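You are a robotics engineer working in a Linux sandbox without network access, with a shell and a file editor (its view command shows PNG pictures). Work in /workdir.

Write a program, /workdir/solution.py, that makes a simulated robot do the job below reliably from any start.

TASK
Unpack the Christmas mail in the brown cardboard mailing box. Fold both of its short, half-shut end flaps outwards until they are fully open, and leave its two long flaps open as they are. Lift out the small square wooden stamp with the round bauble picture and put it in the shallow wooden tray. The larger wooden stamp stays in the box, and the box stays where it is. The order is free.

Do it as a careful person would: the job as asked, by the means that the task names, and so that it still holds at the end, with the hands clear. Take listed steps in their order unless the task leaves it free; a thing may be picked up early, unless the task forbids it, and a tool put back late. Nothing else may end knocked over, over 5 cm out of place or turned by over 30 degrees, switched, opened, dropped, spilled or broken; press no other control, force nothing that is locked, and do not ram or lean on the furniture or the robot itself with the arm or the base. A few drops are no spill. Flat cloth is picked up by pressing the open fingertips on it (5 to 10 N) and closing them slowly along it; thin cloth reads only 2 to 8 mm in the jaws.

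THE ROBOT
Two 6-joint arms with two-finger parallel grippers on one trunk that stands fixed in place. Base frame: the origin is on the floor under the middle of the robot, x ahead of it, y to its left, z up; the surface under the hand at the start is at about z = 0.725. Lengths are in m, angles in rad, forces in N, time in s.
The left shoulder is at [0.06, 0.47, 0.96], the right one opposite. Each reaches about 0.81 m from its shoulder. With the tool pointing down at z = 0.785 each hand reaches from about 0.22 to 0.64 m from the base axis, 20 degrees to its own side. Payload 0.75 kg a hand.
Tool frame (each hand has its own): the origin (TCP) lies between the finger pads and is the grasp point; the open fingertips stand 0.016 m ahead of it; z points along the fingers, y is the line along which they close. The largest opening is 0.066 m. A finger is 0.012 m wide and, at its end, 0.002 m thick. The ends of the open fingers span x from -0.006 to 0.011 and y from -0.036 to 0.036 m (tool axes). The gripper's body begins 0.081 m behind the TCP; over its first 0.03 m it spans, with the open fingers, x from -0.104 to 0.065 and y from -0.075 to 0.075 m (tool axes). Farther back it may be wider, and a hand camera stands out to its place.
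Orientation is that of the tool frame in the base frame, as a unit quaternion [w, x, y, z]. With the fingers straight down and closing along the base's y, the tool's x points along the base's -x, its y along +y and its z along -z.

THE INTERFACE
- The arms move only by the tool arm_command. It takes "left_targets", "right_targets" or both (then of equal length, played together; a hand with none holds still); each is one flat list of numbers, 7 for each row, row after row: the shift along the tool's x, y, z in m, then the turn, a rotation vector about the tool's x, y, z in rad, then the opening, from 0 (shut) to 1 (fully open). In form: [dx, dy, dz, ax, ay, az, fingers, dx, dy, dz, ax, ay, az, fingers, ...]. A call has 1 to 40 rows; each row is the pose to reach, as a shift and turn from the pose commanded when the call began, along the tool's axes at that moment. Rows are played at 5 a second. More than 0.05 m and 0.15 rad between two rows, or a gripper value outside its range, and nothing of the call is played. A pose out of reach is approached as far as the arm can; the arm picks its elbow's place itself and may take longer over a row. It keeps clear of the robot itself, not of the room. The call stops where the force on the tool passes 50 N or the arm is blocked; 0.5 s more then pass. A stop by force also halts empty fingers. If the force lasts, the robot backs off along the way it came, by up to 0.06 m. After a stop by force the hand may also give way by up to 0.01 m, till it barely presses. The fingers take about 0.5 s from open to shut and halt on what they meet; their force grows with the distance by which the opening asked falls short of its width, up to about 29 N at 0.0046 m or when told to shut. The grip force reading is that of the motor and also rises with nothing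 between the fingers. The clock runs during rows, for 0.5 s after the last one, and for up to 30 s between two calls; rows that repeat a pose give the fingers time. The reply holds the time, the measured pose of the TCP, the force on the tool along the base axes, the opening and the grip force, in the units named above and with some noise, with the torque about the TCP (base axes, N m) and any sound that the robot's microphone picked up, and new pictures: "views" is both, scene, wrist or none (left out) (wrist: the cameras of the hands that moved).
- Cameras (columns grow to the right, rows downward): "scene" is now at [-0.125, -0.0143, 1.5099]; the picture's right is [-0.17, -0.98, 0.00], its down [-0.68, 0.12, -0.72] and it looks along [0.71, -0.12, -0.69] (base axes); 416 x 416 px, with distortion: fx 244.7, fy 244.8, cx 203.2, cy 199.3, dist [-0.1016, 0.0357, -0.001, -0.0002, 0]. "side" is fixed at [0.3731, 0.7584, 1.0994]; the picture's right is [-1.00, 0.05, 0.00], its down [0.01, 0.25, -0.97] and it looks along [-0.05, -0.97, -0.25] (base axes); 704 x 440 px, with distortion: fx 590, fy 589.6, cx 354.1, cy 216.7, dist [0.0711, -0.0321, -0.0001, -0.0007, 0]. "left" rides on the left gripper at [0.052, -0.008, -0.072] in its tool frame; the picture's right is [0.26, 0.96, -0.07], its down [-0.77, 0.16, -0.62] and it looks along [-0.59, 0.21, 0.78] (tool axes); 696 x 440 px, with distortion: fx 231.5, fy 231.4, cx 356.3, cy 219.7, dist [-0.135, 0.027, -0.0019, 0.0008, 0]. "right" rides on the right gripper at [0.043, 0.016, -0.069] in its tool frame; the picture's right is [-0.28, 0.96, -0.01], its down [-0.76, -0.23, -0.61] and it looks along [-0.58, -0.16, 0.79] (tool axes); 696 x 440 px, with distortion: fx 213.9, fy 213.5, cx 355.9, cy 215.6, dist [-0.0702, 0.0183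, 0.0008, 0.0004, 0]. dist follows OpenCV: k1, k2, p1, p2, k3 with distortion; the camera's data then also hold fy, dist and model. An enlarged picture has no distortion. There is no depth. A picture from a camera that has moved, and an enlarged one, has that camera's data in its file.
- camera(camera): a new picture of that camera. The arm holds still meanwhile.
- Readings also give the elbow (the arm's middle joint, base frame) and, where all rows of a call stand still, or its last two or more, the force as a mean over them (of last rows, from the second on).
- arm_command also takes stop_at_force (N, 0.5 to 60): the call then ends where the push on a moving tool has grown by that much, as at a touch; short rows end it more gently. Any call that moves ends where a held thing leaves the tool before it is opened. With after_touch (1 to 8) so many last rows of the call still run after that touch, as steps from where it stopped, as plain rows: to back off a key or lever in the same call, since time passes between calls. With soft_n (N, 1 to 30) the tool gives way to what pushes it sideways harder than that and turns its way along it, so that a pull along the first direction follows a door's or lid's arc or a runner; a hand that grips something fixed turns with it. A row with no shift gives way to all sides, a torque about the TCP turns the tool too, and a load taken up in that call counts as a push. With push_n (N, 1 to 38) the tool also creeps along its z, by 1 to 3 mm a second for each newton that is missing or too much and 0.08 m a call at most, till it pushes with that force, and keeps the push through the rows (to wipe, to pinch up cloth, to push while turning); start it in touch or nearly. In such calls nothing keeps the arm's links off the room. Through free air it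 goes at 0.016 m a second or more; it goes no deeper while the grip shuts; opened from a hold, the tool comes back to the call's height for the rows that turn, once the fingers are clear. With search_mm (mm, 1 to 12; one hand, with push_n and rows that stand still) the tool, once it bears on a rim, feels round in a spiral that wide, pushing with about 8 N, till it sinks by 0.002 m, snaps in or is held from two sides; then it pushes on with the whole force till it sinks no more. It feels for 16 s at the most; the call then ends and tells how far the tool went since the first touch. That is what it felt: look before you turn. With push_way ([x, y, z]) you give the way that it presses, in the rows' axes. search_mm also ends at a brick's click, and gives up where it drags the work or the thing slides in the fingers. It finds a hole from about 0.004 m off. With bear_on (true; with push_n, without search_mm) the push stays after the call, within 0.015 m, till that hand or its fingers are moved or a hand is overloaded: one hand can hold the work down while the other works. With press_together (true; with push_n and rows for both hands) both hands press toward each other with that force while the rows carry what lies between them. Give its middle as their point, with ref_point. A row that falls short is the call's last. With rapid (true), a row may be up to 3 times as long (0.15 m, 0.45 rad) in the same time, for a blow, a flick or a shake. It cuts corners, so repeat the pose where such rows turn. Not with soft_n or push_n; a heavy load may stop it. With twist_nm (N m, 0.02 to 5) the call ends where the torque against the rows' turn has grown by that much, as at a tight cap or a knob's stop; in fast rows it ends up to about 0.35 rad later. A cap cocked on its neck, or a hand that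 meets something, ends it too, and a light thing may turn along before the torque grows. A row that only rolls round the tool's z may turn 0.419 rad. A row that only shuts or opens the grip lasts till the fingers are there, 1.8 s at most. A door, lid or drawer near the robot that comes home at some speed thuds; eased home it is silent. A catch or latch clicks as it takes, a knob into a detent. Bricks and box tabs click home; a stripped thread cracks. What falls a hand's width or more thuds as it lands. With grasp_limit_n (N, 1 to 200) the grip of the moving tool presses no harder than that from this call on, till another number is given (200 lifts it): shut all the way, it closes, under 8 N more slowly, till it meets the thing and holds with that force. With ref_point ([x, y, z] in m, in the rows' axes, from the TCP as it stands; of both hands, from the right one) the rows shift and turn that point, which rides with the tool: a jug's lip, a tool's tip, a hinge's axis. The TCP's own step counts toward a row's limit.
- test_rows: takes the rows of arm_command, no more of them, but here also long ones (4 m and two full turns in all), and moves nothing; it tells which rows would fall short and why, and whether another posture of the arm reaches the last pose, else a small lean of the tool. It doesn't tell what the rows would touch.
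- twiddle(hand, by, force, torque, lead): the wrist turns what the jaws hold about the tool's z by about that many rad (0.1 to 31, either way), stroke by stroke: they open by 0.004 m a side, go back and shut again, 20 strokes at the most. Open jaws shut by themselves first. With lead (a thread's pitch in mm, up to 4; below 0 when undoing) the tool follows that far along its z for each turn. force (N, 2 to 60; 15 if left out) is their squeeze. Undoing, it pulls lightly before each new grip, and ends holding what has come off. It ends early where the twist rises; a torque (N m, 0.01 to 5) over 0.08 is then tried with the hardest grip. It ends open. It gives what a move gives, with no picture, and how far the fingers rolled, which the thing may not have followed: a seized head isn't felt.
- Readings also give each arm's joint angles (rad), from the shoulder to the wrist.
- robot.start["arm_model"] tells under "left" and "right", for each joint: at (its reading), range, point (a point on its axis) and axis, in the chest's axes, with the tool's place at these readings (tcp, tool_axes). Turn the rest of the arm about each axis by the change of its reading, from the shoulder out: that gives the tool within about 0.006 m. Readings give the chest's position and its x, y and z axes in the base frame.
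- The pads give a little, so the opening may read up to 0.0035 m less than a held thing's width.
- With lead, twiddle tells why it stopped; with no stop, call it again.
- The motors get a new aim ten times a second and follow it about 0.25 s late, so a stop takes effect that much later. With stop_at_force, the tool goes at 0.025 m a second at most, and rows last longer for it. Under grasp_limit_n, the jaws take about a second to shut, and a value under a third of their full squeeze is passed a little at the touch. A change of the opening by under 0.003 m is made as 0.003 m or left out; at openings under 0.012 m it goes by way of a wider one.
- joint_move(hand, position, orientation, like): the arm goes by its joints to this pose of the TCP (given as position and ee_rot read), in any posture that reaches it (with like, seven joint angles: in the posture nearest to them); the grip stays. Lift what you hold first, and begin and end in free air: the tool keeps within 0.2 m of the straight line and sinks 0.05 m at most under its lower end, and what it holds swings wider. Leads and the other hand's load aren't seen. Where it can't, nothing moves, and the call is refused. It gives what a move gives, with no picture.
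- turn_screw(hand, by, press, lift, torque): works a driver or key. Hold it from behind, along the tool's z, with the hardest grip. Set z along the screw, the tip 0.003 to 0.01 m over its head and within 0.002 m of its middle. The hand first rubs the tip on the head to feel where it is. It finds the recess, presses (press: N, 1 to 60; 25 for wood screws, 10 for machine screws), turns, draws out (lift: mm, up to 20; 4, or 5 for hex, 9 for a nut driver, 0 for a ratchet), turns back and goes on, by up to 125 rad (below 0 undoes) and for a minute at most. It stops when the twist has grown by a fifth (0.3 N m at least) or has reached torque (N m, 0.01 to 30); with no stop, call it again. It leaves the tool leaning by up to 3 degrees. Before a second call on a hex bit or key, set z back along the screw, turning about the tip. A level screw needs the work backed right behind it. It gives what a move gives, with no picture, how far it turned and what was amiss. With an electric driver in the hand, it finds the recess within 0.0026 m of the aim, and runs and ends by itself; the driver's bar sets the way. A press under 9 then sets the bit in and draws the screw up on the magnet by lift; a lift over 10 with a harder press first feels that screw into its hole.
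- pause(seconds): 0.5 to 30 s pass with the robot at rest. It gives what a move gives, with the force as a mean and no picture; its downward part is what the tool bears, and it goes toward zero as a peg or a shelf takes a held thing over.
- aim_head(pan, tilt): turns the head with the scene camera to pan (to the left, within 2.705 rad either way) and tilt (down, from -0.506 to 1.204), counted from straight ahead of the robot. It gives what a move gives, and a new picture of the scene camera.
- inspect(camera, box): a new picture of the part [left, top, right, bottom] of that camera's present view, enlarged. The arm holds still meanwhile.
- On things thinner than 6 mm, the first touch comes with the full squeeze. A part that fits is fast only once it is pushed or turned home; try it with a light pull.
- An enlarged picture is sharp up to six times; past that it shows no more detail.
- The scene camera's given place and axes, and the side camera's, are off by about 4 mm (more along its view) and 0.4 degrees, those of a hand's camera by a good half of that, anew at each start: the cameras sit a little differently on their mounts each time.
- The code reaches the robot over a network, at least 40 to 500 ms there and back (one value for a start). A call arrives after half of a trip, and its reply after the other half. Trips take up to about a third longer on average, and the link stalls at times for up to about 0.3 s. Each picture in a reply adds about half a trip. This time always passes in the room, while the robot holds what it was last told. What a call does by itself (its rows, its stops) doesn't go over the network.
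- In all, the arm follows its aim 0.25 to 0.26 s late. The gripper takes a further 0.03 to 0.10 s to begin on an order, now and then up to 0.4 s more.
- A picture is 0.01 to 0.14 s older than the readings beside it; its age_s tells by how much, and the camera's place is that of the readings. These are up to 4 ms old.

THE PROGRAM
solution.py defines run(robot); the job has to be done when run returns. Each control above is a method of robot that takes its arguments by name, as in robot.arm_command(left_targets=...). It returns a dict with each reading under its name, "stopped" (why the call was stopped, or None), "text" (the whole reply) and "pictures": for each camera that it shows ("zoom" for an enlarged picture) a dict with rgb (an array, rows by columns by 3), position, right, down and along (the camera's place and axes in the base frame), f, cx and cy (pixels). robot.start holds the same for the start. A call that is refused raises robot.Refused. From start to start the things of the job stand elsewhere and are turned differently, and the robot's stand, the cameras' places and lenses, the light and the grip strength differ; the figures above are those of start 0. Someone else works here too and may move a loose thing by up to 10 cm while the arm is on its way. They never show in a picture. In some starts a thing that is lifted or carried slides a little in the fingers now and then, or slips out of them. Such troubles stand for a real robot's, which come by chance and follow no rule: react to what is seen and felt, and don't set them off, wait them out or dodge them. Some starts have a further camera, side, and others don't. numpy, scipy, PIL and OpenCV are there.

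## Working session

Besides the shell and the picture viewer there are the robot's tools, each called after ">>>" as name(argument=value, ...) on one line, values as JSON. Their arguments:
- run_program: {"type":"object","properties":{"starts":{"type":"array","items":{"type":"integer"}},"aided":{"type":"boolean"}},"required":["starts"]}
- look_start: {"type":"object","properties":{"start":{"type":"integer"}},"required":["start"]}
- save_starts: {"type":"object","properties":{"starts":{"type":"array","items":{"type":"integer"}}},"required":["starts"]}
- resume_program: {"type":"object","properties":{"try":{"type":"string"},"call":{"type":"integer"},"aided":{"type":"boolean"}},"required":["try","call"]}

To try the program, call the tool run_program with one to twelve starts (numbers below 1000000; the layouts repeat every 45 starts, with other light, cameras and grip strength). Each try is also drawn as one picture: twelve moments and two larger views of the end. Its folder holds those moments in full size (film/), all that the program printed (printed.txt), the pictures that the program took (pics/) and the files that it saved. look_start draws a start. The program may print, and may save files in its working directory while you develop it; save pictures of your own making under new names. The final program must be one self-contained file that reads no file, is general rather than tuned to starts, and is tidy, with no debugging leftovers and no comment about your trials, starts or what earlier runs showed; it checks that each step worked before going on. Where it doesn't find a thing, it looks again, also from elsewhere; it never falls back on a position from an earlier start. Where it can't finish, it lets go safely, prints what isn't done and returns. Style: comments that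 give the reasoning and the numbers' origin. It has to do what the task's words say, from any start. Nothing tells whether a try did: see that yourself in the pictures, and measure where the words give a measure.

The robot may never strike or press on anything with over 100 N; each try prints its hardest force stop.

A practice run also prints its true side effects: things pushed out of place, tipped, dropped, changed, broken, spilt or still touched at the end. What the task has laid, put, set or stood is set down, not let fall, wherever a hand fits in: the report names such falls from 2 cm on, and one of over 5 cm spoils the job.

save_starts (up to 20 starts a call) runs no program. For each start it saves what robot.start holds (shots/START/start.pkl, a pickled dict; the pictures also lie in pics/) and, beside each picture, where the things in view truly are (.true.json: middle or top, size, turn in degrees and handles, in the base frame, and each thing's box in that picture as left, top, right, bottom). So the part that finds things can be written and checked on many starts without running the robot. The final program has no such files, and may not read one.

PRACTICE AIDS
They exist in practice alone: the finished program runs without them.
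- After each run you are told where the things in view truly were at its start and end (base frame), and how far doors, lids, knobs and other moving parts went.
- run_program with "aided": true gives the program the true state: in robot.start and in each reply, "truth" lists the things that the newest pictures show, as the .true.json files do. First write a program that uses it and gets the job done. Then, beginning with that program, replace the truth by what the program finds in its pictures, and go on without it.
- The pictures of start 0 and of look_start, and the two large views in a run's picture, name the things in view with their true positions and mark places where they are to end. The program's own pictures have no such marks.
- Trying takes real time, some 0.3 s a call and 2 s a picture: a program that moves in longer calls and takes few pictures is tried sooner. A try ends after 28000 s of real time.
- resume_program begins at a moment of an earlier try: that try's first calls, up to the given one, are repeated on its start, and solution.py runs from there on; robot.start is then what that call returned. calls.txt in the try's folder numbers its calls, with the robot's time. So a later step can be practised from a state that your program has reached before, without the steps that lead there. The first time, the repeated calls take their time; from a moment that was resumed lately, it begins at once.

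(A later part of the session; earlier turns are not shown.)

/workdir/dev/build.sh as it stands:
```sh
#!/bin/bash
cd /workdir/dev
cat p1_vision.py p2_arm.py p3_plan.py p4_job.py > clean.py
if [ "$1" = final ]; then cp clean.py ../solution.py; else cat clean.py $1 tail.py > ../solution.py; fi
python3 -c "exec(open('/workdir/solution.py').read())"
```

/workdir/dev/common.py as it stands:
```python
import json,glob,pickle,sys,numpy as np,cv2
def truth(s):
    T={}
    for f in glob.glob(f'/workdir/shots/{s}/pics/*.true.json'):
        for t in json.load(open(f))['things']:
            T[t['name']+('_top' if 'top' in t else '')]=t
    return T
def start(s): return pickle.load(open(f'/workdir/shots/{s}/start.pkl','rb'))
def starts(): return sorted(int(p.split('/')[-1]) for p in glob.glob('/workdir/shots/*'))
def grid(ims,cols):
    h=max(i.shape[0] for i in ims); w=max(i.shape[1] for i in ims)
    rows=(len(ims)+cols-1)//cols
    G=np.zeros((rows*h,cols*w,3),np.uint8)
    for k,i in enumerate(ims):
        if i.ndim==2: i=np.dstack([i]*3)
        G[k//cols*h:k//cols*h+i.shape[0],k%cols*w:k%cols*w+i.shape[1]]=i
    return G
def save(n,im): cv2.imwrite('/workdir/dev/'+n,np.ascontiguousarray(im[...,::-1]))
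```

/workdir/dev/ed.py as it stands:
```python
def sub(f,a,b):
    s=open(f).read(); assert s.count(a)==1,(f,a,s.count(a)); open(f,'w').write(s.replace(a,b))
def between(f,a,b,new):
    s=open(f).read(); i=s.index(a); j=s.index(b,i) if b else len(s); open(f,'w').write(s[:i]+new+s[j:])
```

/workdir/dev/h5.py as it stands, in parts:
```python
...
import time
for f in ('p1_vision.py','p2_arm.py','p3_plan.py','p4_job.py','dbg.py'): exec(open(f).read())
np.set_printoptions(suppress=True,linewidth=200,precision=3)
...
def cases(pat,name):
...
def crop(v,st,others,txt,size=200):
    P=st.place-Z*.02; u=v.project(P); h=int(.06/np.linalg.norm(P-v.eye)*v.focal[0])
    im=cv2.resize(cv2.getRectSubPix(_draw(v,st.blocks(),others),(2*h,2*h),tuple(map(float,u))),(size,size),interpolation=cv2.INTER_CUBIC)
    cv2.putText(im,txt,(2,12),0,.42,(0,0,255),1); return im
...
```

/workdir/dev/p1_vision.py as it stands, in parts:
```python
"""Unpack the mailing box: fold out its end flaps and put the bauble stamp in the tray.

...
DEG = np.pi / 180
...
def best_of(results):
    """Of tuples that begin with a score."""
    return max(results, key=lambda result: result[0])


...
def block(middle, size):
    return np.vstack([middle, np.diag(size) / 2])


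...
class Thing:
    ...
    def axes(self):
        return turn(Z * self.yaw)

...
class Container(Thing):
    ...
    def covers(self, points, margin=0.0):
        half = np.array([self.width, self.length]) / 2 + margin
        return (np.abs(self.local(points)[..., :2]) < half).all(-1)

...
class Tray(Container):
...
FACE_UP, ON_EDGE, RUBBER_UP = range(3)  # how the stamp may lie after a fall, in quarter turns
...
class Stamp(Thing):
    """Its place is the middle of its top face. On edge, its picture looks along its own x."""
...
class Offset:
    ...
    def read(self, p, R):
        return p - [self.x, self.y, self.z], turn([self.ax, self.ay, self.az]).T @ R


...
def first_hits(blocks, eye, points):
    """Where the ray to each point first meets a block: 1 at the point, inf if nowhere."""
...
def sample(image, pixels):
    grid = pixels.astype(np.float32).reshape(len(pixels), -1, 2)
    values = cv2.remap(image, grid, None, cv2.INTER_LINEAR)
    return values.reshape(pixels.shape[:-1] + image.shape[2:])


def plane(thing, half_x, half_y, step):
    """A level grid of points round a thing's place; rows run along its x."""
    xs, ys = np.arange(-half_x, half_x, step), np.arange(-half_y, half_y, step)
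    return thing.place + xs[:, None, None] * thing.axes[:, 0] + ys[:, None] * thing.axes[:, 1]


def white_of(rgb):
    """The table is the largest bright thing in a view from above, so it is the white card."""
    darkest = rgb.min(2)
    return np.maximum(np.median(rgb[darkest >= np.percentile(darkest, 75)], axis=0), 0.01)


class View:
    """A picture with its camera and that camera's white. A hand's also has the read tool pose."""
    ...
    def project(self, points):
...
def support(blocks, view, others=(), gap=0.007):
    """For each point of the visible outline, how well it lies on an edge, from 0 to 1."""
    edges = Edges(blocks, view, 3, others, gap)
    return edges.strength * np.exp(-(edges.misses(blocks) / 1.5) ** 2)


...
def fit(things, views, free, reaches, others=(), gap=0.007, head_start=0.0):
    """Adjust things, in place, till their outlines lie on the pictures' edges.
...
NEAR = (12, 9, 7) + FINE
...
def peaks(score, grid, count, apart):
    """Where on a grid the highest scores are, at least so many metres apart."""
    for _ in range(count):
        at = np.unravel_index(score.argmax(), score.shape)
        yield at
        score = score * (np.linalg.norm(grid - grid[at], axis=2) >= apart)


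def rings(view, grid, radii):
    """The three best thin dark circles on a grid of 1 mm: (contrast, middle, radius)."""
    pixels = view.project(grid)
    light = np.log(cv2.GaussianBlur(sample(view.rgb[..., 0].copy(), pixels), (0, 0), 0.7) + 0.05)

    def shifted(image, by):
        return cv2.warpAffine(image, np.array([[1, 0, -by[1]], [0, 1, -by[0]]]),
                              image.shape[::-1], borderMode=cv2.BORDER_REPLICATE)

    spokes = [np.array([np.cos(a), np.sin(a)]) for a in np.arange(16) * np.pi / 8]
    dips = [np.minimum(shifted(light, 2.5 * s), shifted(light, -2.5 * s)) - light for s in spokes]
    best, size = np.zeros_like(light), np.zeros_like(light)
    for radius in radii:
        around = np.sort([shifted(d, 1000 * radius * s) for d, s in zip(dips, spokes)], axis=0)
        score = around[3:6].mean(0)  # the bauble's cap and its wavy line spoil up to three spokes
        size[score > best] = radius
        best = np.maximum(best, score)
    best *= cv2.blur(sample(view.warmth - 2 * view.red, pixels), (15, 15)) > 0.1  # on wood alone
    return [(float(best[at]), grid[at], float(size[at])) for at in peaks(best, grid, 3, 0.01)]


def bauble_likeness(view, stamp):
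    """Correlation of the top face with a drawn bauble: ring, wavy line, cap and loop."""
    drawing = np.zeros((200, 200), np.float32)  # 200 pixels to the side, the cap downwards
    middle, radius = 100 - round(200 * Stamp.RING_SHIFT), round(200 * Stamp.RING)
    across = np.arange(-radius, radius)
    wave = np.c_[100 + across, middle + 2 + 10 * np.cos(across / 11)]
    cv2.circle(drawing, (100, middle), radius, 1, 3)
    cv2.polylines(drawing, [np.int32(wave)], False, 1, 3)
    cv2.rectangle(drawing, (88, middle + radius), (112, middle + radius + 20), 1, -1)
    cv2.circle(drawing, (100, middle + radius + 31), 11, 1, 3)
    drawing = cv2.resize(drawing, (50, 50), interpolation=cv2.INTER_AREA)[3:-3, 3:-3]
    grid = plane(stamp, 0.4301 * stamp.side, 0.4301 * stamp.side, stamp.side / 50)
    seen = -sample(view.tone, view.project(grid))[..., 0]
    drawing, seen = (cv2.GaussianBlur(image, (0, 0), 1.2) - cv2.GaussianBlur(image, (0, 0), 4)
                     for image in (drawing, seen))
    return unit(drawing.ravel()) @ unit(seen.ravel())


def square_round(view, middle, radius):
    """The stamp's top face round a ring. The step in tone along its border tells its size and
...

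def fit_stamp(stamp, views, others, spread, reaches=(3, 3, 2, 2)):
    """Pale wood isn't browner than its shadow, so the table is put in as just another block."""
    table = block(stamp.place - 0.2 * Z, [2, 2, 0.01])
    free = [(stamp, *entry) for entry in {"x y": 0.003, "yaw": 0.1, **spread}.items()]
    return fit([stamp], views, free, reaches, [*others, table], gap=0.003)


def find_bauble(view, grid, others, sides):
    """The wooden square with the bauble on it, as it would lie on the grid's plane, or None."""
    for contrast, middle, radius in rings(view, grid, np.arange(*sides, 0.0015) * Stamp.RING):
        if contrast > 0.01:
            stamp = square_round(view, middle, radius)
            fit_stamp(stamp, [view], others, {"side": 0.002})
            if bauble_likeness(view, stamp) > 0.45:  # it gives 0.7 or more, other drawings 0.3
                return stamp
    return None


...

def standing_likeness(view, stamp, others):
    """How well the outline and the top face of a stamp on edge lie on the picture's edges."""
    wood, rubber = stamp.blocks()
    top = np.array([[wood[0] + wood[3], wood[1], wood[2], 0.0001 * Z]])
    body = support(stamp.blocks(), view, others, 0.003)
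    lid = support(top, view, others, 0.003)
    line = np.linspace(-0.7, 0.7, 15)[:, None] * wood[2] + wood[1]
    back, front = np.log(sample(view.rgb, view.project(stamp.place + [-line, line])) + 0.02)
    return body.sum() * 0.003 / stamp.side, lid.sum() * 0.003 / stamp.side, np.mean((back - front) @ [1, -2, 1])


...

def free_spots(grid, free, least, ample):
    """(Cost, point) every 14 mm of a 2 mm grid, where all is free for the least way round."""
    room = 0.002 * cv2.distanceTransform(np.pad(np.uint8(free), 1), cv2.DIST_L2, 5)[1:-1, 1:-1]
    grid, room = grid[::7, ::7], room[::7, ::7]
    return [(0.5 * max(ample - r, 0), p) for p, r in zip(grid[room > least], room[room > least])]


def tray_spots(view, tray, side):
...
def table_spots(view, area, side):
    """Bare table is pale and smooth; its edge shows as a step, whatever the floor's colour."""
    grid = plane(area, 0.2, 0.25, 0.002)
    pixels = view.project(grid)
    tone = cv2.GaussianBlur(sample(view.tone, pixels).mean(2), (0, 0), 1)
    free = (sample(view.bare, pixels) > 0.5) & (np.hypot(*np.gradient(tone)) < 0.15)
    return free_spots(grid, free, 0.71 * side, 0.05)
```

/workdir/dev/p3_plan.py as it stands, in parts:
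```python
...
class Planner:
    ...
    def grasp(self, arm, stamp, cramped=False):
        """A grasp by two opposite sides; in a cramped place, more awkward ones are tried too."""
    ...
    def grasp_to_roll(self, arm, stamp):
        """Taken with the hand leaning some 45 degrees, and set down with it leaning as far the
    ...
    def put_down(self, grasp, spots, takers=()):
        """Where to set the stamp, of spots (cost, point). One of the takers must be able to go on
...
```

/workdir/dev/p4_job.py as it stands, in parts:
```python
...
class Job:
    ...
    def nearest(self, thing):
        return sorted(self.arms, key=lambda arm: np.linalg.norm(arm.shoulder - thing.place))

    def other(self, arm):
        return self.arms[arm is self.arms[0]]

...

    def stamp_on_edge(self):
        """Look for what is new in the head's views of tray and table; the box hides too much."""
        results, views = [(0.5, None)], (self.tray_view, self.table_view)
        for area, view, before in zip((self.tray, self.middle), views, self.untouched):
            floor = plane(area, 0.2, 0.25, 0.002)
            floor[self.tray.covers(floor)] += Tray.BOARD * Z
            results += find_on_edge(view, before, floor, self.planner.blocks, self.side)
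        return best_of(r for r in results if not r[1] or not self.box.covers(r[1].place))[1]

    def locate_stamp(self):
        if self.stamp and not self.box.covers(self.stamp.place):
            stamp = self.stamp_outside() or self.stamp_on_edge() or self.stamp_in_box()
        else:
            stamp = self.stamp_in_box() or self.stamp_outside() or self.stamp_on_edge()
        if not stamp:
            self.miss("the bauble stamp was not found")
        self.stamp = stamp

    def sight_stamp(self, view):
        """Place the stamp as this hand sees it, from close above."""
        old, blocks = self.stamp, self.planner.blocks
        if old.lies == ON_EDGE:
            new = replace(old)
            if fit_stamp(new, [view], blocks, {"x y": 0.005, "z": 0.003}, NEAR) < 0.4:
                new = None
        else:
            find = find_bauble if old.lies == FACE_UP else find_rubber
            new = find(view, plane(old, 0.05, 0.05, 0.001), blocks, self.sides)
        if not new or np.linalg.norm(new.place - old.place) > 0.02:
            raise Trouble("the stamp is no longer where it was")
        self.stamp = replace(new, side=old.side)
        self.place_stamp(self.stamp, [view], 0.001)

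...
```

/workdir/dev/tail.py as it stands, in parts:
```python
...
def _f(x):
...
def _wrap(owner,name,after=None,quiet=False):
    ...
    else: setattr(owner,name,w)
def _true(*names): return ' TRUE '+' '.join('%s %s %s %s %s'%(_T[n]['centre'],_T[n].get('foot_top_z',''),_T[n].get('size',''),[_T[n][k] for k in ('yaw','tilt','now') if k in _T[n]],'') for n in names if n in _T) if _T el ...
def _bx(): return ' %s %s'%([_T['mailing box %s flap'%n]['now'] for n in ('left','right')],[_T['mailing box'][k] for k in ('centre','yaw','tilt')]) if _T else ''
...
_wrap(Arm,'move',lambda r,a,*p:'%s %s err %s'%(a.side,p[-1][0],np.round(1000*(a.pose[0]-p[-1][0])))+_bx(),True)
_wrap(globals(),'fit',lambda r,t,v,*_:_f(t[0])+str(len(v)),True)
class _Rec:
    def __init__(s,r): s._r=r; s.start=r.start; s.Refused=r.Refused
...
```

View /workdir/dev/v.png

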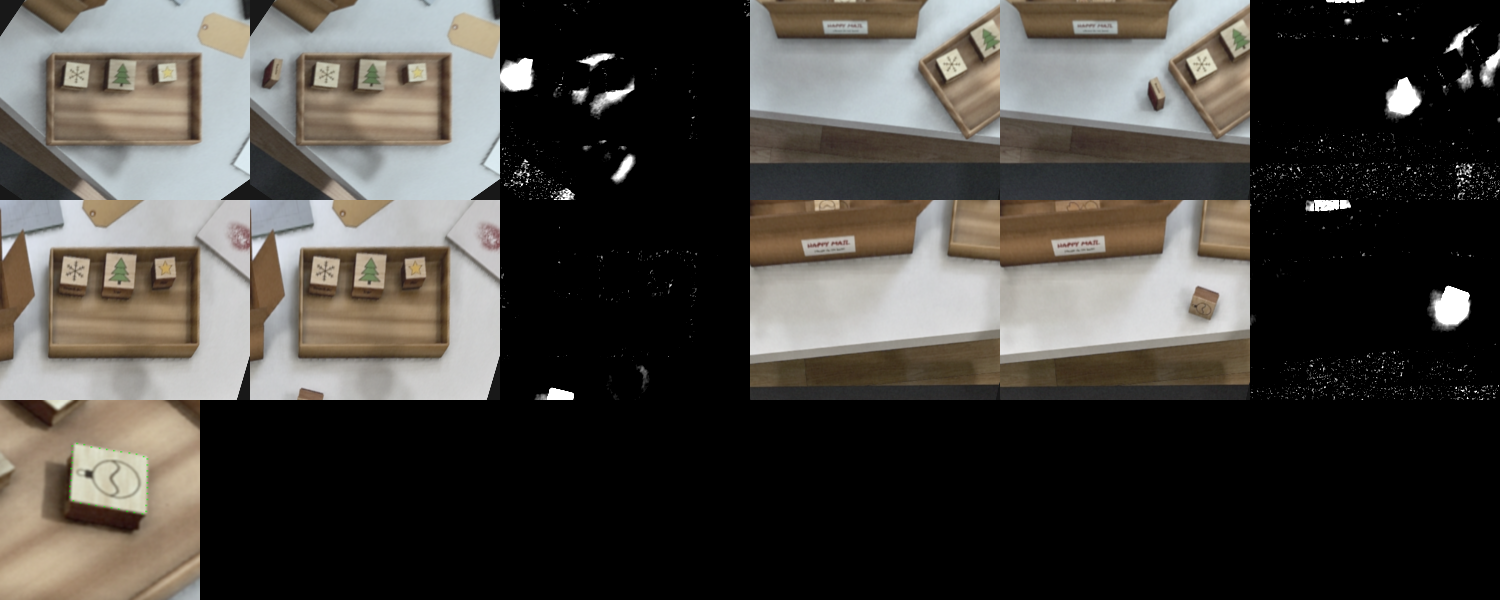

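```bash
cd /workdir/dev; cat > h7.py <<'EOF'
# ring finder without the colour gate, on every close head picture kept
from h5 import *
from PIL import Image
src=open('p1_vision.py').read(); i=src.index('def rings('); exec(src[i:src.index('def bauble_likeness')].replace('> 0.1  # on wood alone','> -0.5'))
out=[]; t0=time.time()
ds=sorted(glob.glob('../runs/02[3-7]_*'))[::-1][int(sys.argv[1])::2]
for d in ds:
    if time.time()-t0>500: break
    sc=sorted(glob.glob(d+'/pics/*_scene.png'))[0]; white=white_of(np.array(Image.open(sc))[...,:3])
    k=int(d.split('start')[1]); z=truth(k%45)['mailing box']['foot_top_z'][0]+.026
    for f in sorted(glob.glob(d+'/pics/*_zoom.json')):
        c=json.load(open(f)); 
        if c['f']<1100: continue
        c['rgb']=np.array(Image.open(f[:-4]+'png'))[...,:3]; v=View(c,white)
        p=v.eye+v.axes[:,2]*(z-v.eye[2])/v.axes[2,2]; g=plane(Thing(*p,0),.13,.13,.001)
        for n,(cn,m,r) in enumerate(rings(v,g,np.arange(.034,.058,.0015)*Stamp.RING)):
            if cn>.01:
                st=square_round(v,m,r); fit_stamp(st,[v],(),{'side':.002}); l=bauble_likeness(v,st)
                pl=v.project(plane(Thing(*m,0),.007,.007,.001))
                if l>.33: out.append((l,cn,n,sample(v.warmth,pl).mean(),sample(v.rgb,pl).mean(),f[8:-10].replace('/pics/','@'),crop(v,st,(),'%.2f'%l,130)))
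pickle.dump(out,open('/tmp/r%s.pkl'%sys.argv[1],'wb'))
EOF
cat ../runs/026_start4506/pics/$(ls ../runs/026_start4506/pics | grep zoom.json | tail -1) | head -c 500; echo; (python3 h7.py 0 & python3 h7.py 1; wait); python3 - <<'EOF'
from common import *
o=sum((pickle.load(open('/tmp/r%d.pkl'%i,'rb')) for i in (0,1)),[])
print(len(o)); a=sorted(o,key=lambda x:x[3])[:12]; b=sorted(o,key=lambda x:x[0])[:12]
for x in a+b: print('like %.2f con %.3f rank %d warm %.3f bright %.2f %s'%x[:6])
save('v.png',grid([x[6] for x in a+b],12))
EOF
```

```text
{"position": [-0.1308, -0.0002, 1.499], "right": [-0.0015, -1.0, 0.0], "down": [-0.784, 0.0012, -0.6208], "along": [0.6208, -0.0009, -0.784], "f": 1311.9, "cx": -207.1, "cy": 58.1, "age_s": 0.038}
33
like 0.86 con 0.157 rank 0 warm 0.127 bright 0.87 027_start300@138
like 0.84 con 0.131 rank 0 warm 0.139 bright 0.80 027_start300@368
like 0.91 con 0.098 rank 0 warm 0.181 bright 0.80 026_start630016@141
like 0.85 con 0.039 rank 0 warm 0.195 bright 0.70 026_start9007@138
like 0.89 con 0.229 rank 0 warm 0.199 bright 0.80 025_start13542@163
like 0.90 con 0.224 rank 0 warm 0.200 bright 0.78 023_start241@143
like 0.81 con 0.158 rank 0 warm 0.202 bright 0.77 023_start247@139
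like 0.87 con 0.053 rank 0 warm 0.204 bright 0.72 025_start48869@143
like 0.88 con 0.145 rank 0 warm 0.205 bright 0.76 023_start242@186
like 0.84 con 0.165 rank 0 warm 0.218 bright 0.83 023_start251@201
like 0.84 con 0.144 rank 0 warm 0.219 bright 0.82 024_start251@162
like 0.85 con 0.125 rank 0 warm 0.223 bright 0.82 023_start242@166
like 0.43 con 0.034 rank 0 warm 0.313 bright 0.47 027_start300@331
like 0.81 con 0.158 rank 0 warm 0.202 bright 0.77 023_start247@139
like 0.84 con 0.165 rank 0 warm 0.218 bright 0.83 023_start251@201
like 0.84 con 0.131 rank 0 warm 0.139 bright 0.80 027_start300@368
like 0.84 con 0.144 rank 0 warm 0.219 bright 0.82 024_start251@162
like 0.85 con 0.039 rank 0 warm 0.195 bright 0.70 026_start9007@138
like 0.85 con 0.125 rank 0 warm 0.223 bright 0.82 023_start242@166
like 0.86 con 0.129 rank 0 warm 0.258 bright 0.64 024_start260@142
like 0.86 con 0.157 rank 0 warm 0.127 bright 0.87 027_start300@138
like 0.86 con 0.203 rank 0 warm 0.268 bright 0.71 023_start245@132
like 0.86 con 0.148 rank 0 warm 0.313 bright 0.64 026_start225013@135
like 0.87 con 0.153 rank 0 warm 0.289 bright 0.79 025_start1029@140
```

```bash
cd /workdir/dev; python3 - <<'EOF'
import json,glob
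for d in sorted(glob.glob('../runs/026_*'))[:6]:
    print(d,[int(json.load(open(f))['f']) for f in sorted(glob.glob(d+'/pics/*_zoom.json'))])
EOF
```

```text
../runs/026_start180012 [302, 672, 681, 711, 711, 713, 704, 704, 713, 704, 704, 713, 638, 708, 708, 713, 638, 1303, 711, 713, 711, 713, 638, 1462]
../runs/026_start18008 [307, 686, 639, 691, 691, 649, 691, 691, 649, 691, 691, 645, 633, 691, 691, 645, 633, 1259, 691, 645, 691, 645, 633, 1309]
../runs/026_start225013 [275, 654, 657, 654, 654, 663, 655, 655, 663, 655, 655, 663, 580, 654, 654, 663, 580, 1150, 654, 663, 654, 663, 580, 1346]
../runs/026_start360014 [306, 715, 716, 680, 680, 679, 685, 685, 679, 685, 685, 679, 594, 685, 685, 679, 594, 1203, 685, 679, 685, 679, 594, 1425]
../runs/026_start36009 [300, 654, 621, 701, 701, 663, 701, 701, 663, 701, 701, 663, 642, 707, 707, 663, 642, 1258, 707, 663, 707, 663, 642, 1345]
../runs/026_start4506 [308, 707, 666, 707, 707, 669, 705, 705, 669, 705, 705, 666, 644, 710, 710, 665, 644, 1311, 713, 665, 713, 665, 644, 1311]
```

```bash
cd /workdir/dev; cat > h8.py <<'EOF'
from h5 import *
from PIL import Image
for d in sorted(glob.glob('../runs/026_*'))[:5]:
    sc=sorted(glob.glob(d+'/pics/*_scene.png'))[0]; white=white_of(np.array(Image.open(sc))[...,:3])
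    k=int(d.split('start')[1]); z=truth(k%45)['mailing box']['foot_top_z'][0]+.026
    for f in sorted(glob.glob(d+'/pics/*_zoom.json')):
        c=json.load(open(f)); 
        if c['f']<1000: continue
        c['rgb']=np.array(Image.open(f[:-4]+'png'))[...,:3]; v=View(c,white)
        p=v.eye+v.axes[:,2]*(z-v.eye[2])/v.axes[2,2]; print(f[8:],v.project(p))
EOF
python3 h8.py | head -4
```

```text
026_start180012/pics/147_zoom.json [214.9  65.6]
026_start180012/pics/175_zoom.json [-243.2  243.7]
026_start18008/pics/143_zoom.json [214.4  48.7]
026_start18008/pics/171_zoom.json [-178.5   83.5]
```

```bash
cd /workdir/dev; python3 - <<'EOF'
from ed import *
sub('h7.py',"p=v.eye+v.axes[:,2]*(z-v.eye[2])/v.axes[2,2];","ray=v.axes@[*(208-v.centre)/v.focal,1]; p=v.eye+ray*(z-v.eye[2])/ray[2]; N+=1;")
sub('h7.py',"out=[];","out=[]; N=0;")
sub('h7.py',"c['f']<1100","c['f']<1000")
open('h7.py','a').write("print(N,'pictures')\n")
EOF
(python3 h7.py 0 & python3 h7.py 1; wait); python3 - <<'EOF'
from common import *
o=sum((pickle.load(open('/tmp/r%d.pkl'%i,'rb')) for i in (0,1)),[])
print(len(o)); a=sorted(o,key=lambda x:x[3])[:12]; b=sorted(o,key=lambda x:x[0])[:12]
for x in a+b: print('like %.2f con %.3f rank %d warm %.3f bright %.2f %s'%x[:6])
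save('v.png',grid([x[6] for x in a+b],12))
EOF
```

```text
52 pictures
130 pictures
104
like 0.85 con 0.161 rank 0 warm 0.099 bright 0.83 027_start300@392
like 0.85 con 0.152 rank 0 warm 0.100 bright 0.85 027_start300@412
like 0.86 con 0.130 rank 0 warm 0.127 bright 0.87 027_start300@138
like 0.84 con 0.189 rank 0 warm 0.129 bright 0.84 023_start247@168
like 0.84 con 0.164 rank 0 warm 0.138 bright 0.80 027_start300@368
like 0.90 con 0.180 rank 0 warm 0.147 bright 0.77 026_start630016@169
like 0.87 con 0.174 rank 0 warm 0.164 bright 0.73 025_start48869@174
like 0.89 con 0.164 rank 0 warm 0.168 bright 0.71 026_start9007@166
like 0.88 con 0.179 rank 0 warm 0.171 bright 0.85 025_start27043@178
like 0.89 con 0.201 rank 0 warm 0.174 bright 0.76 023_start241@172
like 0.88 con 0.145 rank 0 warm 0.176 bright 0.89 023_start251@228
like 0.89 con 0.134 rank 0 warm 0.177 bright 0.88 024_start251@190
like 0.78 con 0.144 rank 0 warm 0.255 bright 0.71 024_start259@140
like 0.80 con 0.169 rank 0 warm 0.268 bright 0.86 026_start36009@144
like 0.81 con 0.134 rank 0 warm 0.259 bright 0.87 026_start81011@160
like 0.81 con 0.173 rank 0 warm 0.203 bright 0.77 023_start247@139
like 0.82 con 0.136 rank 0 warm 0.227 bright 0.66 024_start259@175
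like 0.82 con 0.137 rank 0 warm 0.260 bright 0.88 026_start81011@180
like 0.82 con 0.198 rank 0 warm 0.324 bright 0.78 023_start250@153
like 0.83 con 0.189 rank 0 warm 0.280 bright 0.77 026_start54010@144
like 0.84 con 0.152 rank 0 warm 0.218 bright 0.83 023_start251@201
like 0.84 con 0.195 rank 0 warm 0.324 bright 0.77 023_start250@138
like 0.84 con 0.164 rank 0 warm 0.138 bright 0.80 027_start300@368
like 0.84 con 0.169 rank 0 warm 0.233 bright 0.64 027_start301@174
```

View /workdir/dev/v.png

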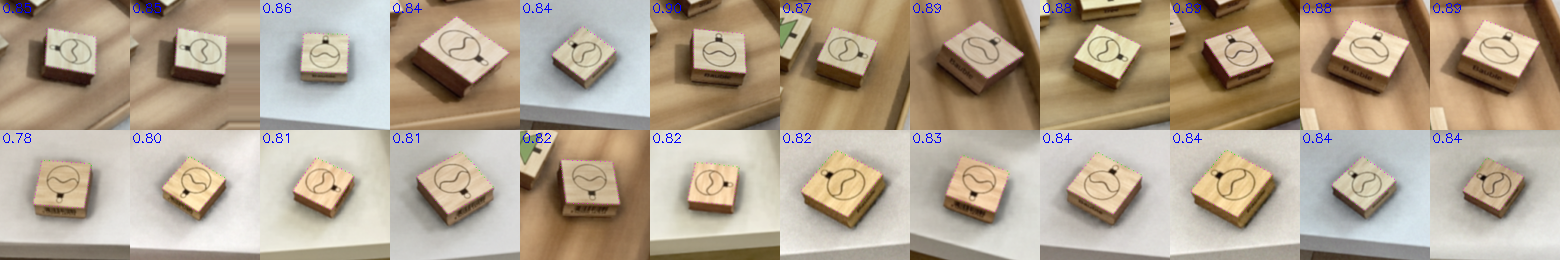

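```bash
cd /workdir/dev; cat > /tmp/e7.py <<'EOF'
from ed import *
f='p1_vision.py'
sub(f,"best *= cv2.blur(sample(view.warmth - 2 * view.red, pixels), (15, 15)) > 0.1  # on wood alone","best *= cv2.blur(sample(view.red, pixels), (15, 15)) < 0.3  # the rubber bears a ring too")
between(f,'def standing_likeness(','def free_spots(','''def fit_on_edge(stamp, view, others, spread):
    """Fit a standing stamp. Returns a score that is about 1 if all of it shows as it should."""
    fit_stamp(stamp, [view], others, {"x y": 0.01, "thick": 0.001, **spread}, NEAR[1:])
    (middle, across, along, up), _ = stamp.blocks()
    top = np.array([[middle + up, across, along, 0.001 * up]])
    # Its outline is some five sides long and its top's border three; four fifths of that show.
    shown = sum(support(blocks, view, with_table(others, stamp), 0.003).sum()
                for blocks in (stamp.blocks(), top)) * 0.003 / (6.5 * stamp.side)
    # Red and blue against green is about 0 for any brown or grey, and more along the rubber.
    line = across + np.linspace(-0.7, 0.7, 15)[:, None] * along
    back, front = np.log(sample(view.rgb, view.project(stamp.place + [-line, line])) + 0.02)
    return shown + np.clip(np.mean((back - front) @ [1, -2, 1]), -0.1, 0.1)


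def find_on_edge(view, before, floor, others, side):
    """On edge the stamp may show neither face, so it is sought where a grid of 2 mm looks
    otherwise than it did to the head before. Yields (score, stamp) for each such place."""
    grid = floor + Z * side / 2
    now, then = (np.log(sample(each.rgb, each.project(grid)) + 0.05) for each in (view, before))
    change = np.linalg.norm(now - then - np.median(now - then, axis=(0, 1)), axis=2)
    seen = first_hits(others, view.eye, grid.reshape(-1, 3)).reshape(change.shape) > 1
    new = cv2.GaussianBlur(np.float32(seen & (change > 0.3)), (0, 0), 5)  # grain gives up to 0.2
    for at in peaks(new, grid, 3, side):
        if new[at] > 0.6:  # a solid patch, not the streak that a shifted shadow leaves
            place = floor[at] + Z * side
            for _ in range(2):  # again from the best fit, since the patch includes its shadow
                stamps = [Stamp(*place, yaw, side, ON_EDGE) for yaw in np.arange(0, 360, 15) * DEG]
                best = best_of((fit_on_edge(stamp, view, others, {}), stamp) for stamp in stamps)
                place = best[1].place
            yield best


''')
between(f,'def fit_stamp(','def find_bauble(','''def with_table(blocks, stamp):
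    """Pale wood isn't browner than its shadow, so the table is put in as just another block."""
    return [*blocks, block(stamp.place - 0.2 * Z, [2, 2, 0.01])]


def fit_stamp(stamp, views, others, spread, reaches=(3, 3, 2, 2)):
    free = [(stamp, *entry) for entry in {"x y": 0.003, "yaw": 0.1, **spread}.items()]
    return fit([stamp], views, free, reaches, with_table(others, stamp), gap=0.003)


''')
f='p4_job.py'
between(f,'    def stamp_on_edge(self):','    def locate_stamp','''    def stamp_on_edge(self):
        """Look for what is new in the head's views of tray and table; the box hides too much."""
        results = [(0.75, None)]
        views = self.tray_view, self.table_view
        for area, view, before in zip((self.tray, self.middle), views, self.untouched):
            floor = plane(area, 0.25, 0.27, 0.002)
            floor[self.tray.covers(floor)] += Tray.BOARD * Z
            found = find_on_edge(view, before, floor, self.planner.blocks, self.side)
            results += [result for result in found if not self.box.covers(result[1].place)]
        return best_of(results)[1]

''')
sub(f,'''            if fit_stamp(new, [view], blocks, {"x y": 0.005, "z": 0.003}, NEAR) < 0.4:''','''            if fit_on_edge(new, view, blocks, {"z": 0.003}) < 0.3:''')
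sub('tail.py',"_wrap(globals(),'fit',lambda r,t,v,*_:_f(t[0])+str(len(v)),True)\n","")
EOF
PYTHONPATH=. python3 /tmp/e7.py
cat > x_edge.py <<'EOF'


# practice only: stand the stamp on edge with the hands, and move it about like that
_plan=Job.plan_delivery; _grasps=Job.grasps; _left=[4]; _tipped=[False]; _rng=np.random.default_rng()
def _grasps2(self):
    st=self.stamp; arms=self.nearest(self.tray)
    if st.lies==ON_EDGE: _tipped[0]=True
    if not _tipped[0] and not self.box.covers(st.place):
        for a in arms: yield self.planner.grasp_to_roll(a,replace(st,lies=2))
        _tipped[0]=True; _left[0]=0
    elif st.lies==ON_EDGE and _left[0]:
        for a in arms: yield self.planner.grasp(a,st)
    yield from _grasps(self)
def _plan2(self,grasp):
    table=[(c+.03*abs(p[1]),p) for c,p in table_spots(self.table_view,self.middle,self.stamp.side)]
    if not _tipped[0]:
        if not grasp.hold.roll: return self.planner.put_down(grasp,table,[self.other(grasp.arm)])
        plan=self.planner.put_down(grasp,table,self.arms)
        return plan and replace(plan,stamp=replace(plan.stamp,yaw=plan.stamp.yaw+np.pi))
    if _left[0] and self.stamp.lies==ON_EDGE and not grasp.hold.roll:
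        _left[0]-=1
        spots=tray_spots(self.tray_view,self.tray,self.stamp.side) if _left[0]%2 and grasp.arm.side=='right' else table
        spin=_rng.uniform(-2,2)
        g=replace(grasp,hold=replace(grasp.hold,yaw=grasp.hold.yaw+spin),stamp=replace(grasp.stamp,yaw=grasp.stamp.yaw+spin))
        plan=self.planner.put_down(g,[(c+_rng.uniform(0,.004),p) for c,p in spots])
        if plan: return plan
    return _plan(self,grasp)
Job.grasps=_grasps2; Job.plan_delivery=_plan2
EOF
./build.sh x_edge.py && echo ok
```

```text
ok
```

>>> run_program(starts=[301,303,304,305,306,307], aided=true)

```text
start 301: the program ran to its end; ended at 308 s after 128 calls; force stops 0; side effects: none; picture: runs/028_start301/film.png
truly, at the start (base frame, m): mailing box left flap middle [0.467, 0.196, 0.77], turned to 30.0 degrees (shut 0.0, open 112.0); mailing box right flap middle [0.47, -0.06, 0.77], turned to 30.0 degrees (shut 0.0, open 106.0); bauble stamp middle [0.469, 0.068, 0.728], turned -89.0 degrees; wooden stamp tray top [0.399, -0.257, 0.699], turned 100.0 degrees; star stamp middle [0.336, -0.193, 0.71], turned 105.0 degrees; mailing box front flap middle [0.401, 0.067, 0.785], turned to 116.0 degrees (shut 0.0, open 116.0); tree stamp middle [0.354, -0.274, 0.71], turned 95.0 degrees; wooden stamp tray middle [0.399, -0.257, 0.707], turned 100.0 degrees; snowflake stamp middle [0.368, -0.355, 0.71], turned 93.0 degrees; mailing box back flap middle [0.529, 0.068, 0.787], turned to 99.0 degrees (shut 0.0, open 99.0); mailing box middle [0.469, 0.068, 0.727], turned -89.0 degrees; gingerbread stamp middle [0.478, 0.069, 0.707], turned -92.0 degrees; brown chipboard tag middle [0.653, -0.322, 0.694], turned -46.0 degrees; cream chipboard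 tag middle [0.615, -0.407, 0.694], turned -49.0 degrees; joy stamp middle [0.759, -0.129, 0.709], turned -154.0 degrees
truly, at the end (base frame, m): mailing box left flap middle [0.469, 0.236, 0.778], turned to 125.1 degrees (shut 0.0, open 112.0); mailing box right flap middle [0.473, -0.092, 0.779], turned to 121.1 degrees (shut 0.0, open 106.0); bauble stamp middle [0.449, -0.253, 0.71], turned -91.0 degrees; wooden stamp tray top [0.399, -0.257, 0.699], turned 100.0 degrees; snowflake stamp middle [0.368, -0.355, 0.71], turned 93.0 degrees; ink mixing tile middle [0.496, -0.539, 0.697], turned -65.0 degrees
truly, parts that move: mailing box left flap turns from 0 (shut) to 112 (open) degrees: 30 at the start, 30 to 125.2 on the way, 125.1 at the end; mailing box right flap turns from 0 (shut) to 106 (open) degrees: 30 at the start, 29.8 to 123.9 on the way, 121.1 at the end; mailing box front flap turns from 0 (shut) to 116 (open) degrees: 116 at the start, 116 to 116.4 on the way, 116.4 at the end; mailing box back flap turns from 0 (shut) to 99 (open) degrees: 99 at the start, 99 to 99.3 on the way, 99.3 at the end; embossing press lever turns from 0 (shut) to 23 (open) degrees: -0 at the start, -0 to -0 on the way, -0 at the end
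Done: both end flaps are open and the bauble stamp lies in the tray.

start 303: the program ran to its end; ended at 322 s after 142 calls; force stops 0; side effects: none; picture: runs/028_start303/film.png
truly, at the start (base frame, m): mailing box left flap middle [0.455, 0.286, 0.788], turned to 30.0 degrees (shut 0.0, open 112.0); mailing box right flap middle [0.432, 0.042, 0.788], turned to 30.0 degrees (shut 0.0, open 106.0); bauble stamp middle [0.444, 0.164, 0.748], turned -95.0 degrees; wooden stamp tray top [0.504, -0.25, 0.715], turned -164.0 degrees; mailing box front flap middle [0.379, 0.17, 0.803], turned to 116.0 degrees (shut 0.0, open 116.0); mailing box back flap middle [0.501, 0.158, 0.805], turned to 99.0 degrees (shut 0.0, open 99.0); mailing box middle [0.444, 0.164, 0.744], turned -95.0 degrees; gingerbread stamp middle [0.444, 0.164, 0.725], turned -95.0 degrees; white wrapping paper middle [0.68, 0.217, 0.728]; wooden stamp tray middle [0.504, -0.25, 0.723], turned -164.0 degrees; star stamp middle [0.45, -0.317, 0.727], turned -159.0 degrees; paper gift bag middle [0.693, 0.215, 0.721]; large cellophane bag middle [0.696, 0.195, 0.727]; tree stamp middle [0.525, -0.291, 0.727], turned -168.0 degrees; snowflake stamp middle [0.601, -0.269, 0.727], turned -171.0 degrees
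truly, at the end (base frame, m): mailing box left flap middle [0.468, 0.318, 0.798], turned to 117.8 degrees (shut 0.0, open 112.0); mailing box right flap middle [0.43, 0.006, 0.794], turned to 133.6 degrees (shut 0.0, open 106.0); bauble stamp middle [0.451, -0.24, 0.727], turned 144.0 degrees; wooden stamp tray top [0.504, -0.25, 0.715], turned -164.0 degrees; mailing box front flap middle [0.385, 0.173, 0.803], turned to 116.2 degrees (shut 0.0, open 116.0); star stamp middle [0.45, -0.317, 0.727], turned -159.0 degrees
truly, parts that move: mailing box left flap turns from 0 (shut) to 112 (open) degrees: 30 at the start, 30 to 120.8 on the way, 117.8 at the end; mailing box right flap turns from 0 (shut) to 106 (open) degrees: 30 at the start, 29.8 to 133.6 on the way, 133.6 at the end; mailing box front flap turns from 0 (shut) to 116 (open) degrees: 116 at the start, 116 to 116.2 on the way, 116.2 at the end; mailing box back flap turns from 0 (shut) to 99 (open) degrees: 99 at the start, 99 to 99.1 on the way, 99.1 at the end
Done: both end flaps are open and the bauble stamp lies in the tray.

start 304: the program ran to its end; ended at 835 s after 346 calls; force stops 0; side effects: none; picture: runs/028_start304/film.png
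truly, at the start (base frame, m): mailing box left flap middle [0.457, 0.296, 0.874], turned to 30.0 degrees (shut 0.0, open 112.0); mailing box right flap middle [0.44, -0.008, 0.874], turned to 30.0 degrees (shut 0.0, open 106.0); bauble stamp middle [0.448, 0.144, 0.825], turned -93.0 degrees; wooden stamp tray top [0.388, -0.213, 0.788], turned -25.0 degrees; mailing box front flap middle [0.368, 0.149, 0.892], turned to 116.0 degrees (shut 0.0, open 116.0); snowflake stamp middle [0.311, -0.123, 0.801], turned -32.0 degrees; mailing box back flap middle [0.52, 0.14, 0.895], turned to 99.0 degrees (shut 0.0, open 99.0); tree stamp middle [0.399, -0.164, 0.801], turned -29.0 degrees; mailing box middle [0.448, 0.144, 0.822], turned -93.0 degrees; gingerbread stamp middle [0.448, 0.144, 0.799], turned -93.0 degrees; wooden stamp tray middle [0.388, -0.213, 0.796], turned -25.0 degrees; star stamp middle [0.489, -0.201, 0.801], turned -20.0 degrees
truly, at the end (base frame, m): mailing box left flap middle [0.459, 0.345, 0.882], turned to 128.4 degrees (shut 0.0, open 112.0); mailing box right flap middle [0.431, -0.045, 0.884], turned to 122.1 degrees (shut 0.0, open 106.0); bauble stamp middle [0.432, -0.262, 0.801], turned 100.0 degrees; wooden stamp tray top [0.388, -0.212, 0.788], turned -25.0 degrees; ink mixing tile middle [0.528, -0.611, 0.786], turned -80.0 degrees; mailing box front flap middle [0.364, 0.154, 0.892], turned to 116.1 degrees (shut 0.0, open 116.0); wooden stamp tray middle [0.388, -0.212, 0.796], turned -25.0 degrees
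truly, parts that move: mailing box left flap turns from 0 (shut) to 112 (open) degrees: 30 at the start, 30 to 128.4 on the way, 128.4 at the end; mailing box right flap turns from 0 (shut) to 106 (open) degrees: 30 at the start, 29.9 to 122.1 on the way, 122.1 at the end; mailing box front flap turns from 0 (shut) to 116 (open) degrees: 116 at the start, 116 to 116.1 on the way, 116.1 at the end; mailing box back flap turns from 0 (shut) to 99 (open) degrees: 99 at the start, 99 to 99 on the way, 99 at the end
Broke off: the stamp is no longer where it was
Done: both end flaps are open and the bauble stamp lies in the tray.

start 305: the program ran to its end; ended at 754 s after 341 calls; force stops 0; side effects: stamp bauble tipped; picture: runs/028_start305/film.png
truly, at the start (base frame, m): mailing box left flap middle [0.526, 0.258, 0.82], turned to 30.0 degrees (shut 0.0, open 112.0); mailing box right flap middle [0.495, 0.011, 0.82], turned to 30.0 degrees (shut 0.0, open 106.0); bauble stamp middle [0.511, 0.134, 0.776], turned -97.0 degrees; wooden stamp tray top [0.465, -0.195, 0.741], turned 33.0 degrees; mailing box front flap middle [0.445, 0.142, 0.836], turned to 116.0 degrees (shut 0.0, open 116.0); tree stamp middle [0.432, -0.16, 0.753], turned 29.0 degrees; snowflake stamp middle [0.362, -0.206, 0.753], turned 26.0 degrees; star stamp middle [0.5, -0.111, 0.753], turned 38.0 degrees; wooden stamp tray middle [0.465, -0.195, 0.749], turned 33.0 degrees; mailing box back flap middle [0.569, 0.127, 0.838], turned to 99.0 degrees (shut 0.0, open 99.0); mailing box middle [0.511, 0.134, 0.773], turned -97.0 degrees; gingerbread stamp middle [0.511, 0.134, 0.752], turned -97.0 degrees
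truly, at the end (base frame, m): mailing box left flap middle [0.53, 0.298, 0.828], turned to 125.6 degrees (shut 0.0, open 112.0); mailing box right flap middle [0.49, -0.017, 0.829], turned to 120.9 degrees (shut 0.0, open 106.0); bauble stamp middle [0.438, -0.256, 0.763], turned -174.0 degrees; wooden stamp tray top [0.465, -0.195, 0.741], turned 33.0 degrees; ink mixing tile middle [0.526, -0.511, 0.739], turned -153.0 degrees
truly, parts that move: mailing box left flap turns from 0 (shut) to 112 (open) degrees: 30 at the start, 30 to 125.6 on the way, 125.6 at the end; mailing box right flap turns from 0 (shut) to 106 (open) degrees: 30 at the start, 29.8 to 120.9 on the way, 120.9 at the end; mailing box front flap turns from 0 (shut) to 116 (open) degrees: 116 at the start, 116 to 116.3 on the way, 116.3 at the end; mailing box back flap turns from 0 (shut) to 99 (open) degrees: 99 at the start, 99 to 99.1 on the way, 99.1 at the end
Broke off: the bauble stamp was not found
Broke off: the bauble stamp was not found
Broke off: the bauble stamp was not found
Broke off: the bauble stamp was not found
Broke off: the bauble stamp was not found
Broke off: the bauble stamp was not found
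Broke off: the bauble stamp was not found
Broke off: the bauble stamp was not found
Broke off: the bauble stamp was not found
Not done: the stamp

start 306: the program ran to its end; ended at 334 s after 140 calls; force stops 0; side effects: none; picture: runs/028_start306/film.png
truly, at the start (base frame, m): mailing box left flap middle [0.427, 0.267, 0.815], turned to 30.0 degrees (shut 0.0, open 112.0); mailing box right flap middle [0.466, 0.012, 0.815], turned to 30.0 degrees (shut 0.0, open 106.0); bauble stamp middle [0.446, 0.14, 0.77], turned -81.0 degrees; wooden stamp tray top [0.421, -0.229, 0.738], turned -38.0 degrees; mailing box front flap middle [0.379, 0.13, 0.831], turned to 116.0 degrees (shut 0.0, open 116.0); snowflake stamp middle [0.368, -0.126, 0.749], turned -45.0 degrees; mailing box back flap middle [0.506, 0.149, 0.833], turned to 99.0 degrees (shut 0.0, open 99.0); tree stamp middle [0.443, -0.184, 0.749], turned -42.0 degrees; mailing box middle [0.446, 0.14, 0.769], turned -81.0 degrees; gingerbread stamp middle [0.446, 0.14, 0.748], turned -81.0 degrees; wooden stamp tray middle [0.421, -0.229, 0.746], turned -38.0 degrees; star stamp middle [0.52, -0.239, 0.749], turned -33.0 degrees
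truly, at the end (base frame, m): mailing box left flap middle [0.422, 0.311, 0.824], turned to 123.4 degrees (shut 0.0, open 112.0); mailing box right flap middle [0.466, -0.015, 0.824], turned to 121.6 degrees (shut 0.0, open 106.0); bauble stamp middle [0.438, -0.274, 0.749], turned 159.0 degrees; wooden stamp tray top [0.421, -0.229, 0.738], turned -38.0 degrees; ink mixing tile middle [0.539, -0.517, 0.736], turned -70.0 degrees
truly, parts that move: mailing box left flap turns from 0 (shut) to 112 (open) degrees: 30 at the start, 30 to 123.4 on the way, 123.4 at the end; mailing box right flap turns from 0 (shut) to 106 (open) degrees: 30 at the start, 29.9 to 121.6 on the way, 121.6 at the end; mailing box front flap turns from 0 (shut) to 116 (open) degrees: 116 at the start, 116 to 116.1 on the way, 116.1 at the end; mailing box back flap turns from 0 (shut) to 99 (open) degrees: 99 at the start, 99 to 99 on the way, 99 at the end
Done: both end flaps are open and the bauble stamp lies in the tray.

start 307: the program ran to its end; ended at 709 s after 371 calls; force stops 0; side effects: stamp bauble tipped; picture: runs/028_start307/film.png
truly, at the start (base frame, m): mailing box left flap middle [0.452, 0.323, 0.813], turned to 30.0 degrees (shut 0.0, open 112.0); mailing box right flap middle [0.492, 0.077, 0.813], turned to 30.0 degrees (shut 0.0, open 106.0); bauble stamp middle [0.472, 0.2, 0.768], turned -81.0 degrees; wooden stamp tray top [0.455, -0.207, 0.735], turned -69.0 degrees; mailing box front flap middle [0.407, 0.189, 0.828], turned to 116.0 degrees (shut 0.0, open 116.0); snowflake stamp middle [0.462, -0.098, 0.747], turned -76.0 degrees; mailing box back flap middle [0.53, 0.209, 0.83], turned to 99.0 degrees (shut 0.0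, open 99.0); mailing box middle [0.472, 0.2, 0.766], turned -81.0 degrees; gingerbread stamp middle [0.472, 0.2, 0.745], turned -81.0 degrees; tree stamp middle [0.493, -0.181, 0.747], turned -74.0 degrees; wooden stamp tray middle [0.455, -0.207, 0.744], turned -69.0 degrees; star stamp middle [0.529, -0.263, 0.747], turned -65.0 degrees
truly, at the end (base frame, m): mailing box left flap middle [0.452, 0.353, 0.822], turned to 118.4 degrees (shut 0.0, open 112.0); mailing box right flap middle [0.493, 0.036, 0.819], turned to 129.8 degrees (shut 0.0, open 106.0); bauble stamp middle [0.452, -0.288, 0.759], turned 30.0 degrees; wooden stamp tray top [0.455, -0.206, 0.735], turned -69.0 degrees; mailing box front flap middle [0.406, 0.188, 0.828], turned to 116.2 degrees (shut 0.0, open 116.0)
truly, parts that move: mailing box left flap turns from 0 (shut) to 112 (open) degrees: 30 at the start, 30 to 118.4 on the way, 118.4 at the end; mailing box right flap turns from 0 (shut) to 106 (open) degrees: 30 at the start, 29.8 to 130 on the way, 129.8 at the end; mailing box front flap turns from 0 (shut) to 116 (open) degrees: 116 at the start, 116 to 116.2 on the way, 116.2 at the end; mailing box back flap turns from 0 (shut) to 99 (open) degrees: 99 at the start, 99 to 99.1 on the way, 99.1 at the end
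Broke off: the bauble stamp was not found
Broke off: the bauble stamp was not found
Broke off: the bauble stamp was not found
Broke off: the bauble stamp was not found
Broke off: the bauble stamp was not found
Broke off: the bauble stamp was not found
Broke off: the bauble stamp was not found
Broke off: the bauble stamp was not found
Broke off: the stamp is no longer where it was
Broke off: the bauble stamp was not found
Not done: the stamp
```

```bash
cd /workdir/dev; cat > h9.py <<'EOF'
from h5 import *
import h5
ims=[]; fo=find_on_edge; last=None; rep=0
for j in cases(sys.argv[1],'locate_stamp'):
    t=j.T['bauble stamp']; P=np.array(t['centre']); R=[]
    rep=rep+1 if t['centre']==last else 0; last=t['centre']
    if rep>1: continue
    def fe(view,*a):
        r=list(fo(view,*a)); R.extend((*x,view) for x in r if not j.box.covers(x[1].place)); return r
    h5.find_on_edge=fe
    t0=time.time(); j.stamp_on_edge(); o='%-9s tilt%3d %s %.0fs'%(j.tag,t['tilt'],'tray' if j.tray.covers(P) else '    ',time.time()-t0)
    near=[r for r in R if np.linalg.norm((r[1].place-P)[:2])<.03]; far=[r for r in R if np.linalg.norm((r[1].place-P)[:2])>=.03]
    edge=60<t['tilt']<120
    for g in (near,far):
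        if g:
            b=best_of(g); o+=' | %s %.2f y%3.0f th%.0f'%('far' if g is far else '',b[0],b[1].yaw/DEG%360,b[1].thick*1e3)
            if (g is near and edge) or b[0]>.7: ims.append(crop(b[-1],b[1],with_table(j.planner.blocks,b[1]),'%s %.2f'%(j.tag,b[0])))
    if edge and not near: ims.append(crop(j.tray_view,j.stamp,(),j.tag+' none'))
    print(o,flush=True)
for j in cases(sys.argv[1],'sight_stamp'):
    if j.stamp.lies==1:
        st=replace(j.stamp); sc=fit_on_edge(st,j.V[0],j.planner.blocks,{'z':.003}); print('hand',j.tag,'%.2f'%sc,st.place-j.stamp.place,'%.0f'%((st.yaw-j.stamp.yaw)/DEG))
        ims.append(crop(j.V[0],st,with_table(j.planner.blocks,st),'hand %s %.2f'%(j.tag,sc)))
save('v.png',grid(ims[:40],8))
EOF
python3 h9.py '028*'
```

```text
301@100   tilt  0      3s |  0.79 y180 th23
301@127   tilt  0 tray 6s |  0.71 y267 th24 | far 0.59 y135 th23
303@112   tilt  0      3s |  0.81 y359 th23
303@141   tilt  0 tray 6s |  0.84 y137 th23 | far 0.79 y300 th23
304@114   tilt  0      3s |  0.69 y172 th22
304@139   tilt 90      3s |  1.13 y 82 th23
304@175   tilt 90 tray 5s |  0.64 y334 th23 | far 0.81 y 66 th23
304@196   tilt 90 tray 5s |  0.82 y 38 th23 | far 0.65 y334 th23
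304@229   tilt 90 tray 6s |  0.81 y 88 th22 | far 0.55 y215 th22
304@262   tilt 90      4s |  1.17 y164 th24
304@295   tilt  0      3s |  0.74 y190 th23
304@319   tilt  0      5s |  0.82 y 10 th22 | far 0.48 y242 th23
304@345   tilt  0 tray 5s |  0.62 y191 th23 | far 0.66 y331 th23
305@113   tilt  0      4s |  0.77 y150 th23
305@138   tilt 90      3s |  0.90 y261 th22
305@173   tilt 90 tray 6s |  0.63 y246 th22 | far 0.02 y180 th23
305@192   tilt 90 tray 6s |  0.66 y124 th23 | far 0.55 y 30 th23
306@113   tilt  0      3s |  0.71 y 79 th23
306@139   tilt  0 tray 5s |  0.68 y338 th23 | far 0.63 y178 th23
307@115   tilt  0      3s |  0.83 y218 th23
307@141   tilt 90      2s |  0.93 y278 th22
307@176   tilt 90 tray 4s | far 0.59 y287 th23
307@195   tilt 90 tray 4s |  0.57 y288 th23 | far 0.56 y133 th23
hand 304@155 1.06 [0.004 0.    0.001] -1
hand 304@191 0.25 [-0.001  0.003 -0.001] -0
hand 304@212 0.68 [ 0.004 -0.001  0.001] -1
hand 304@245 0.76 [ 0.004 -0.    -0.001] -0
hand 304@278 0.96 [0.001 0.004 0.002] 2
hand 305@154 1.01 [ 0.002 -0.003 -0.002] -0
hand 307@157 0.98 [ 0.005  0.001 -0.002] -1
```

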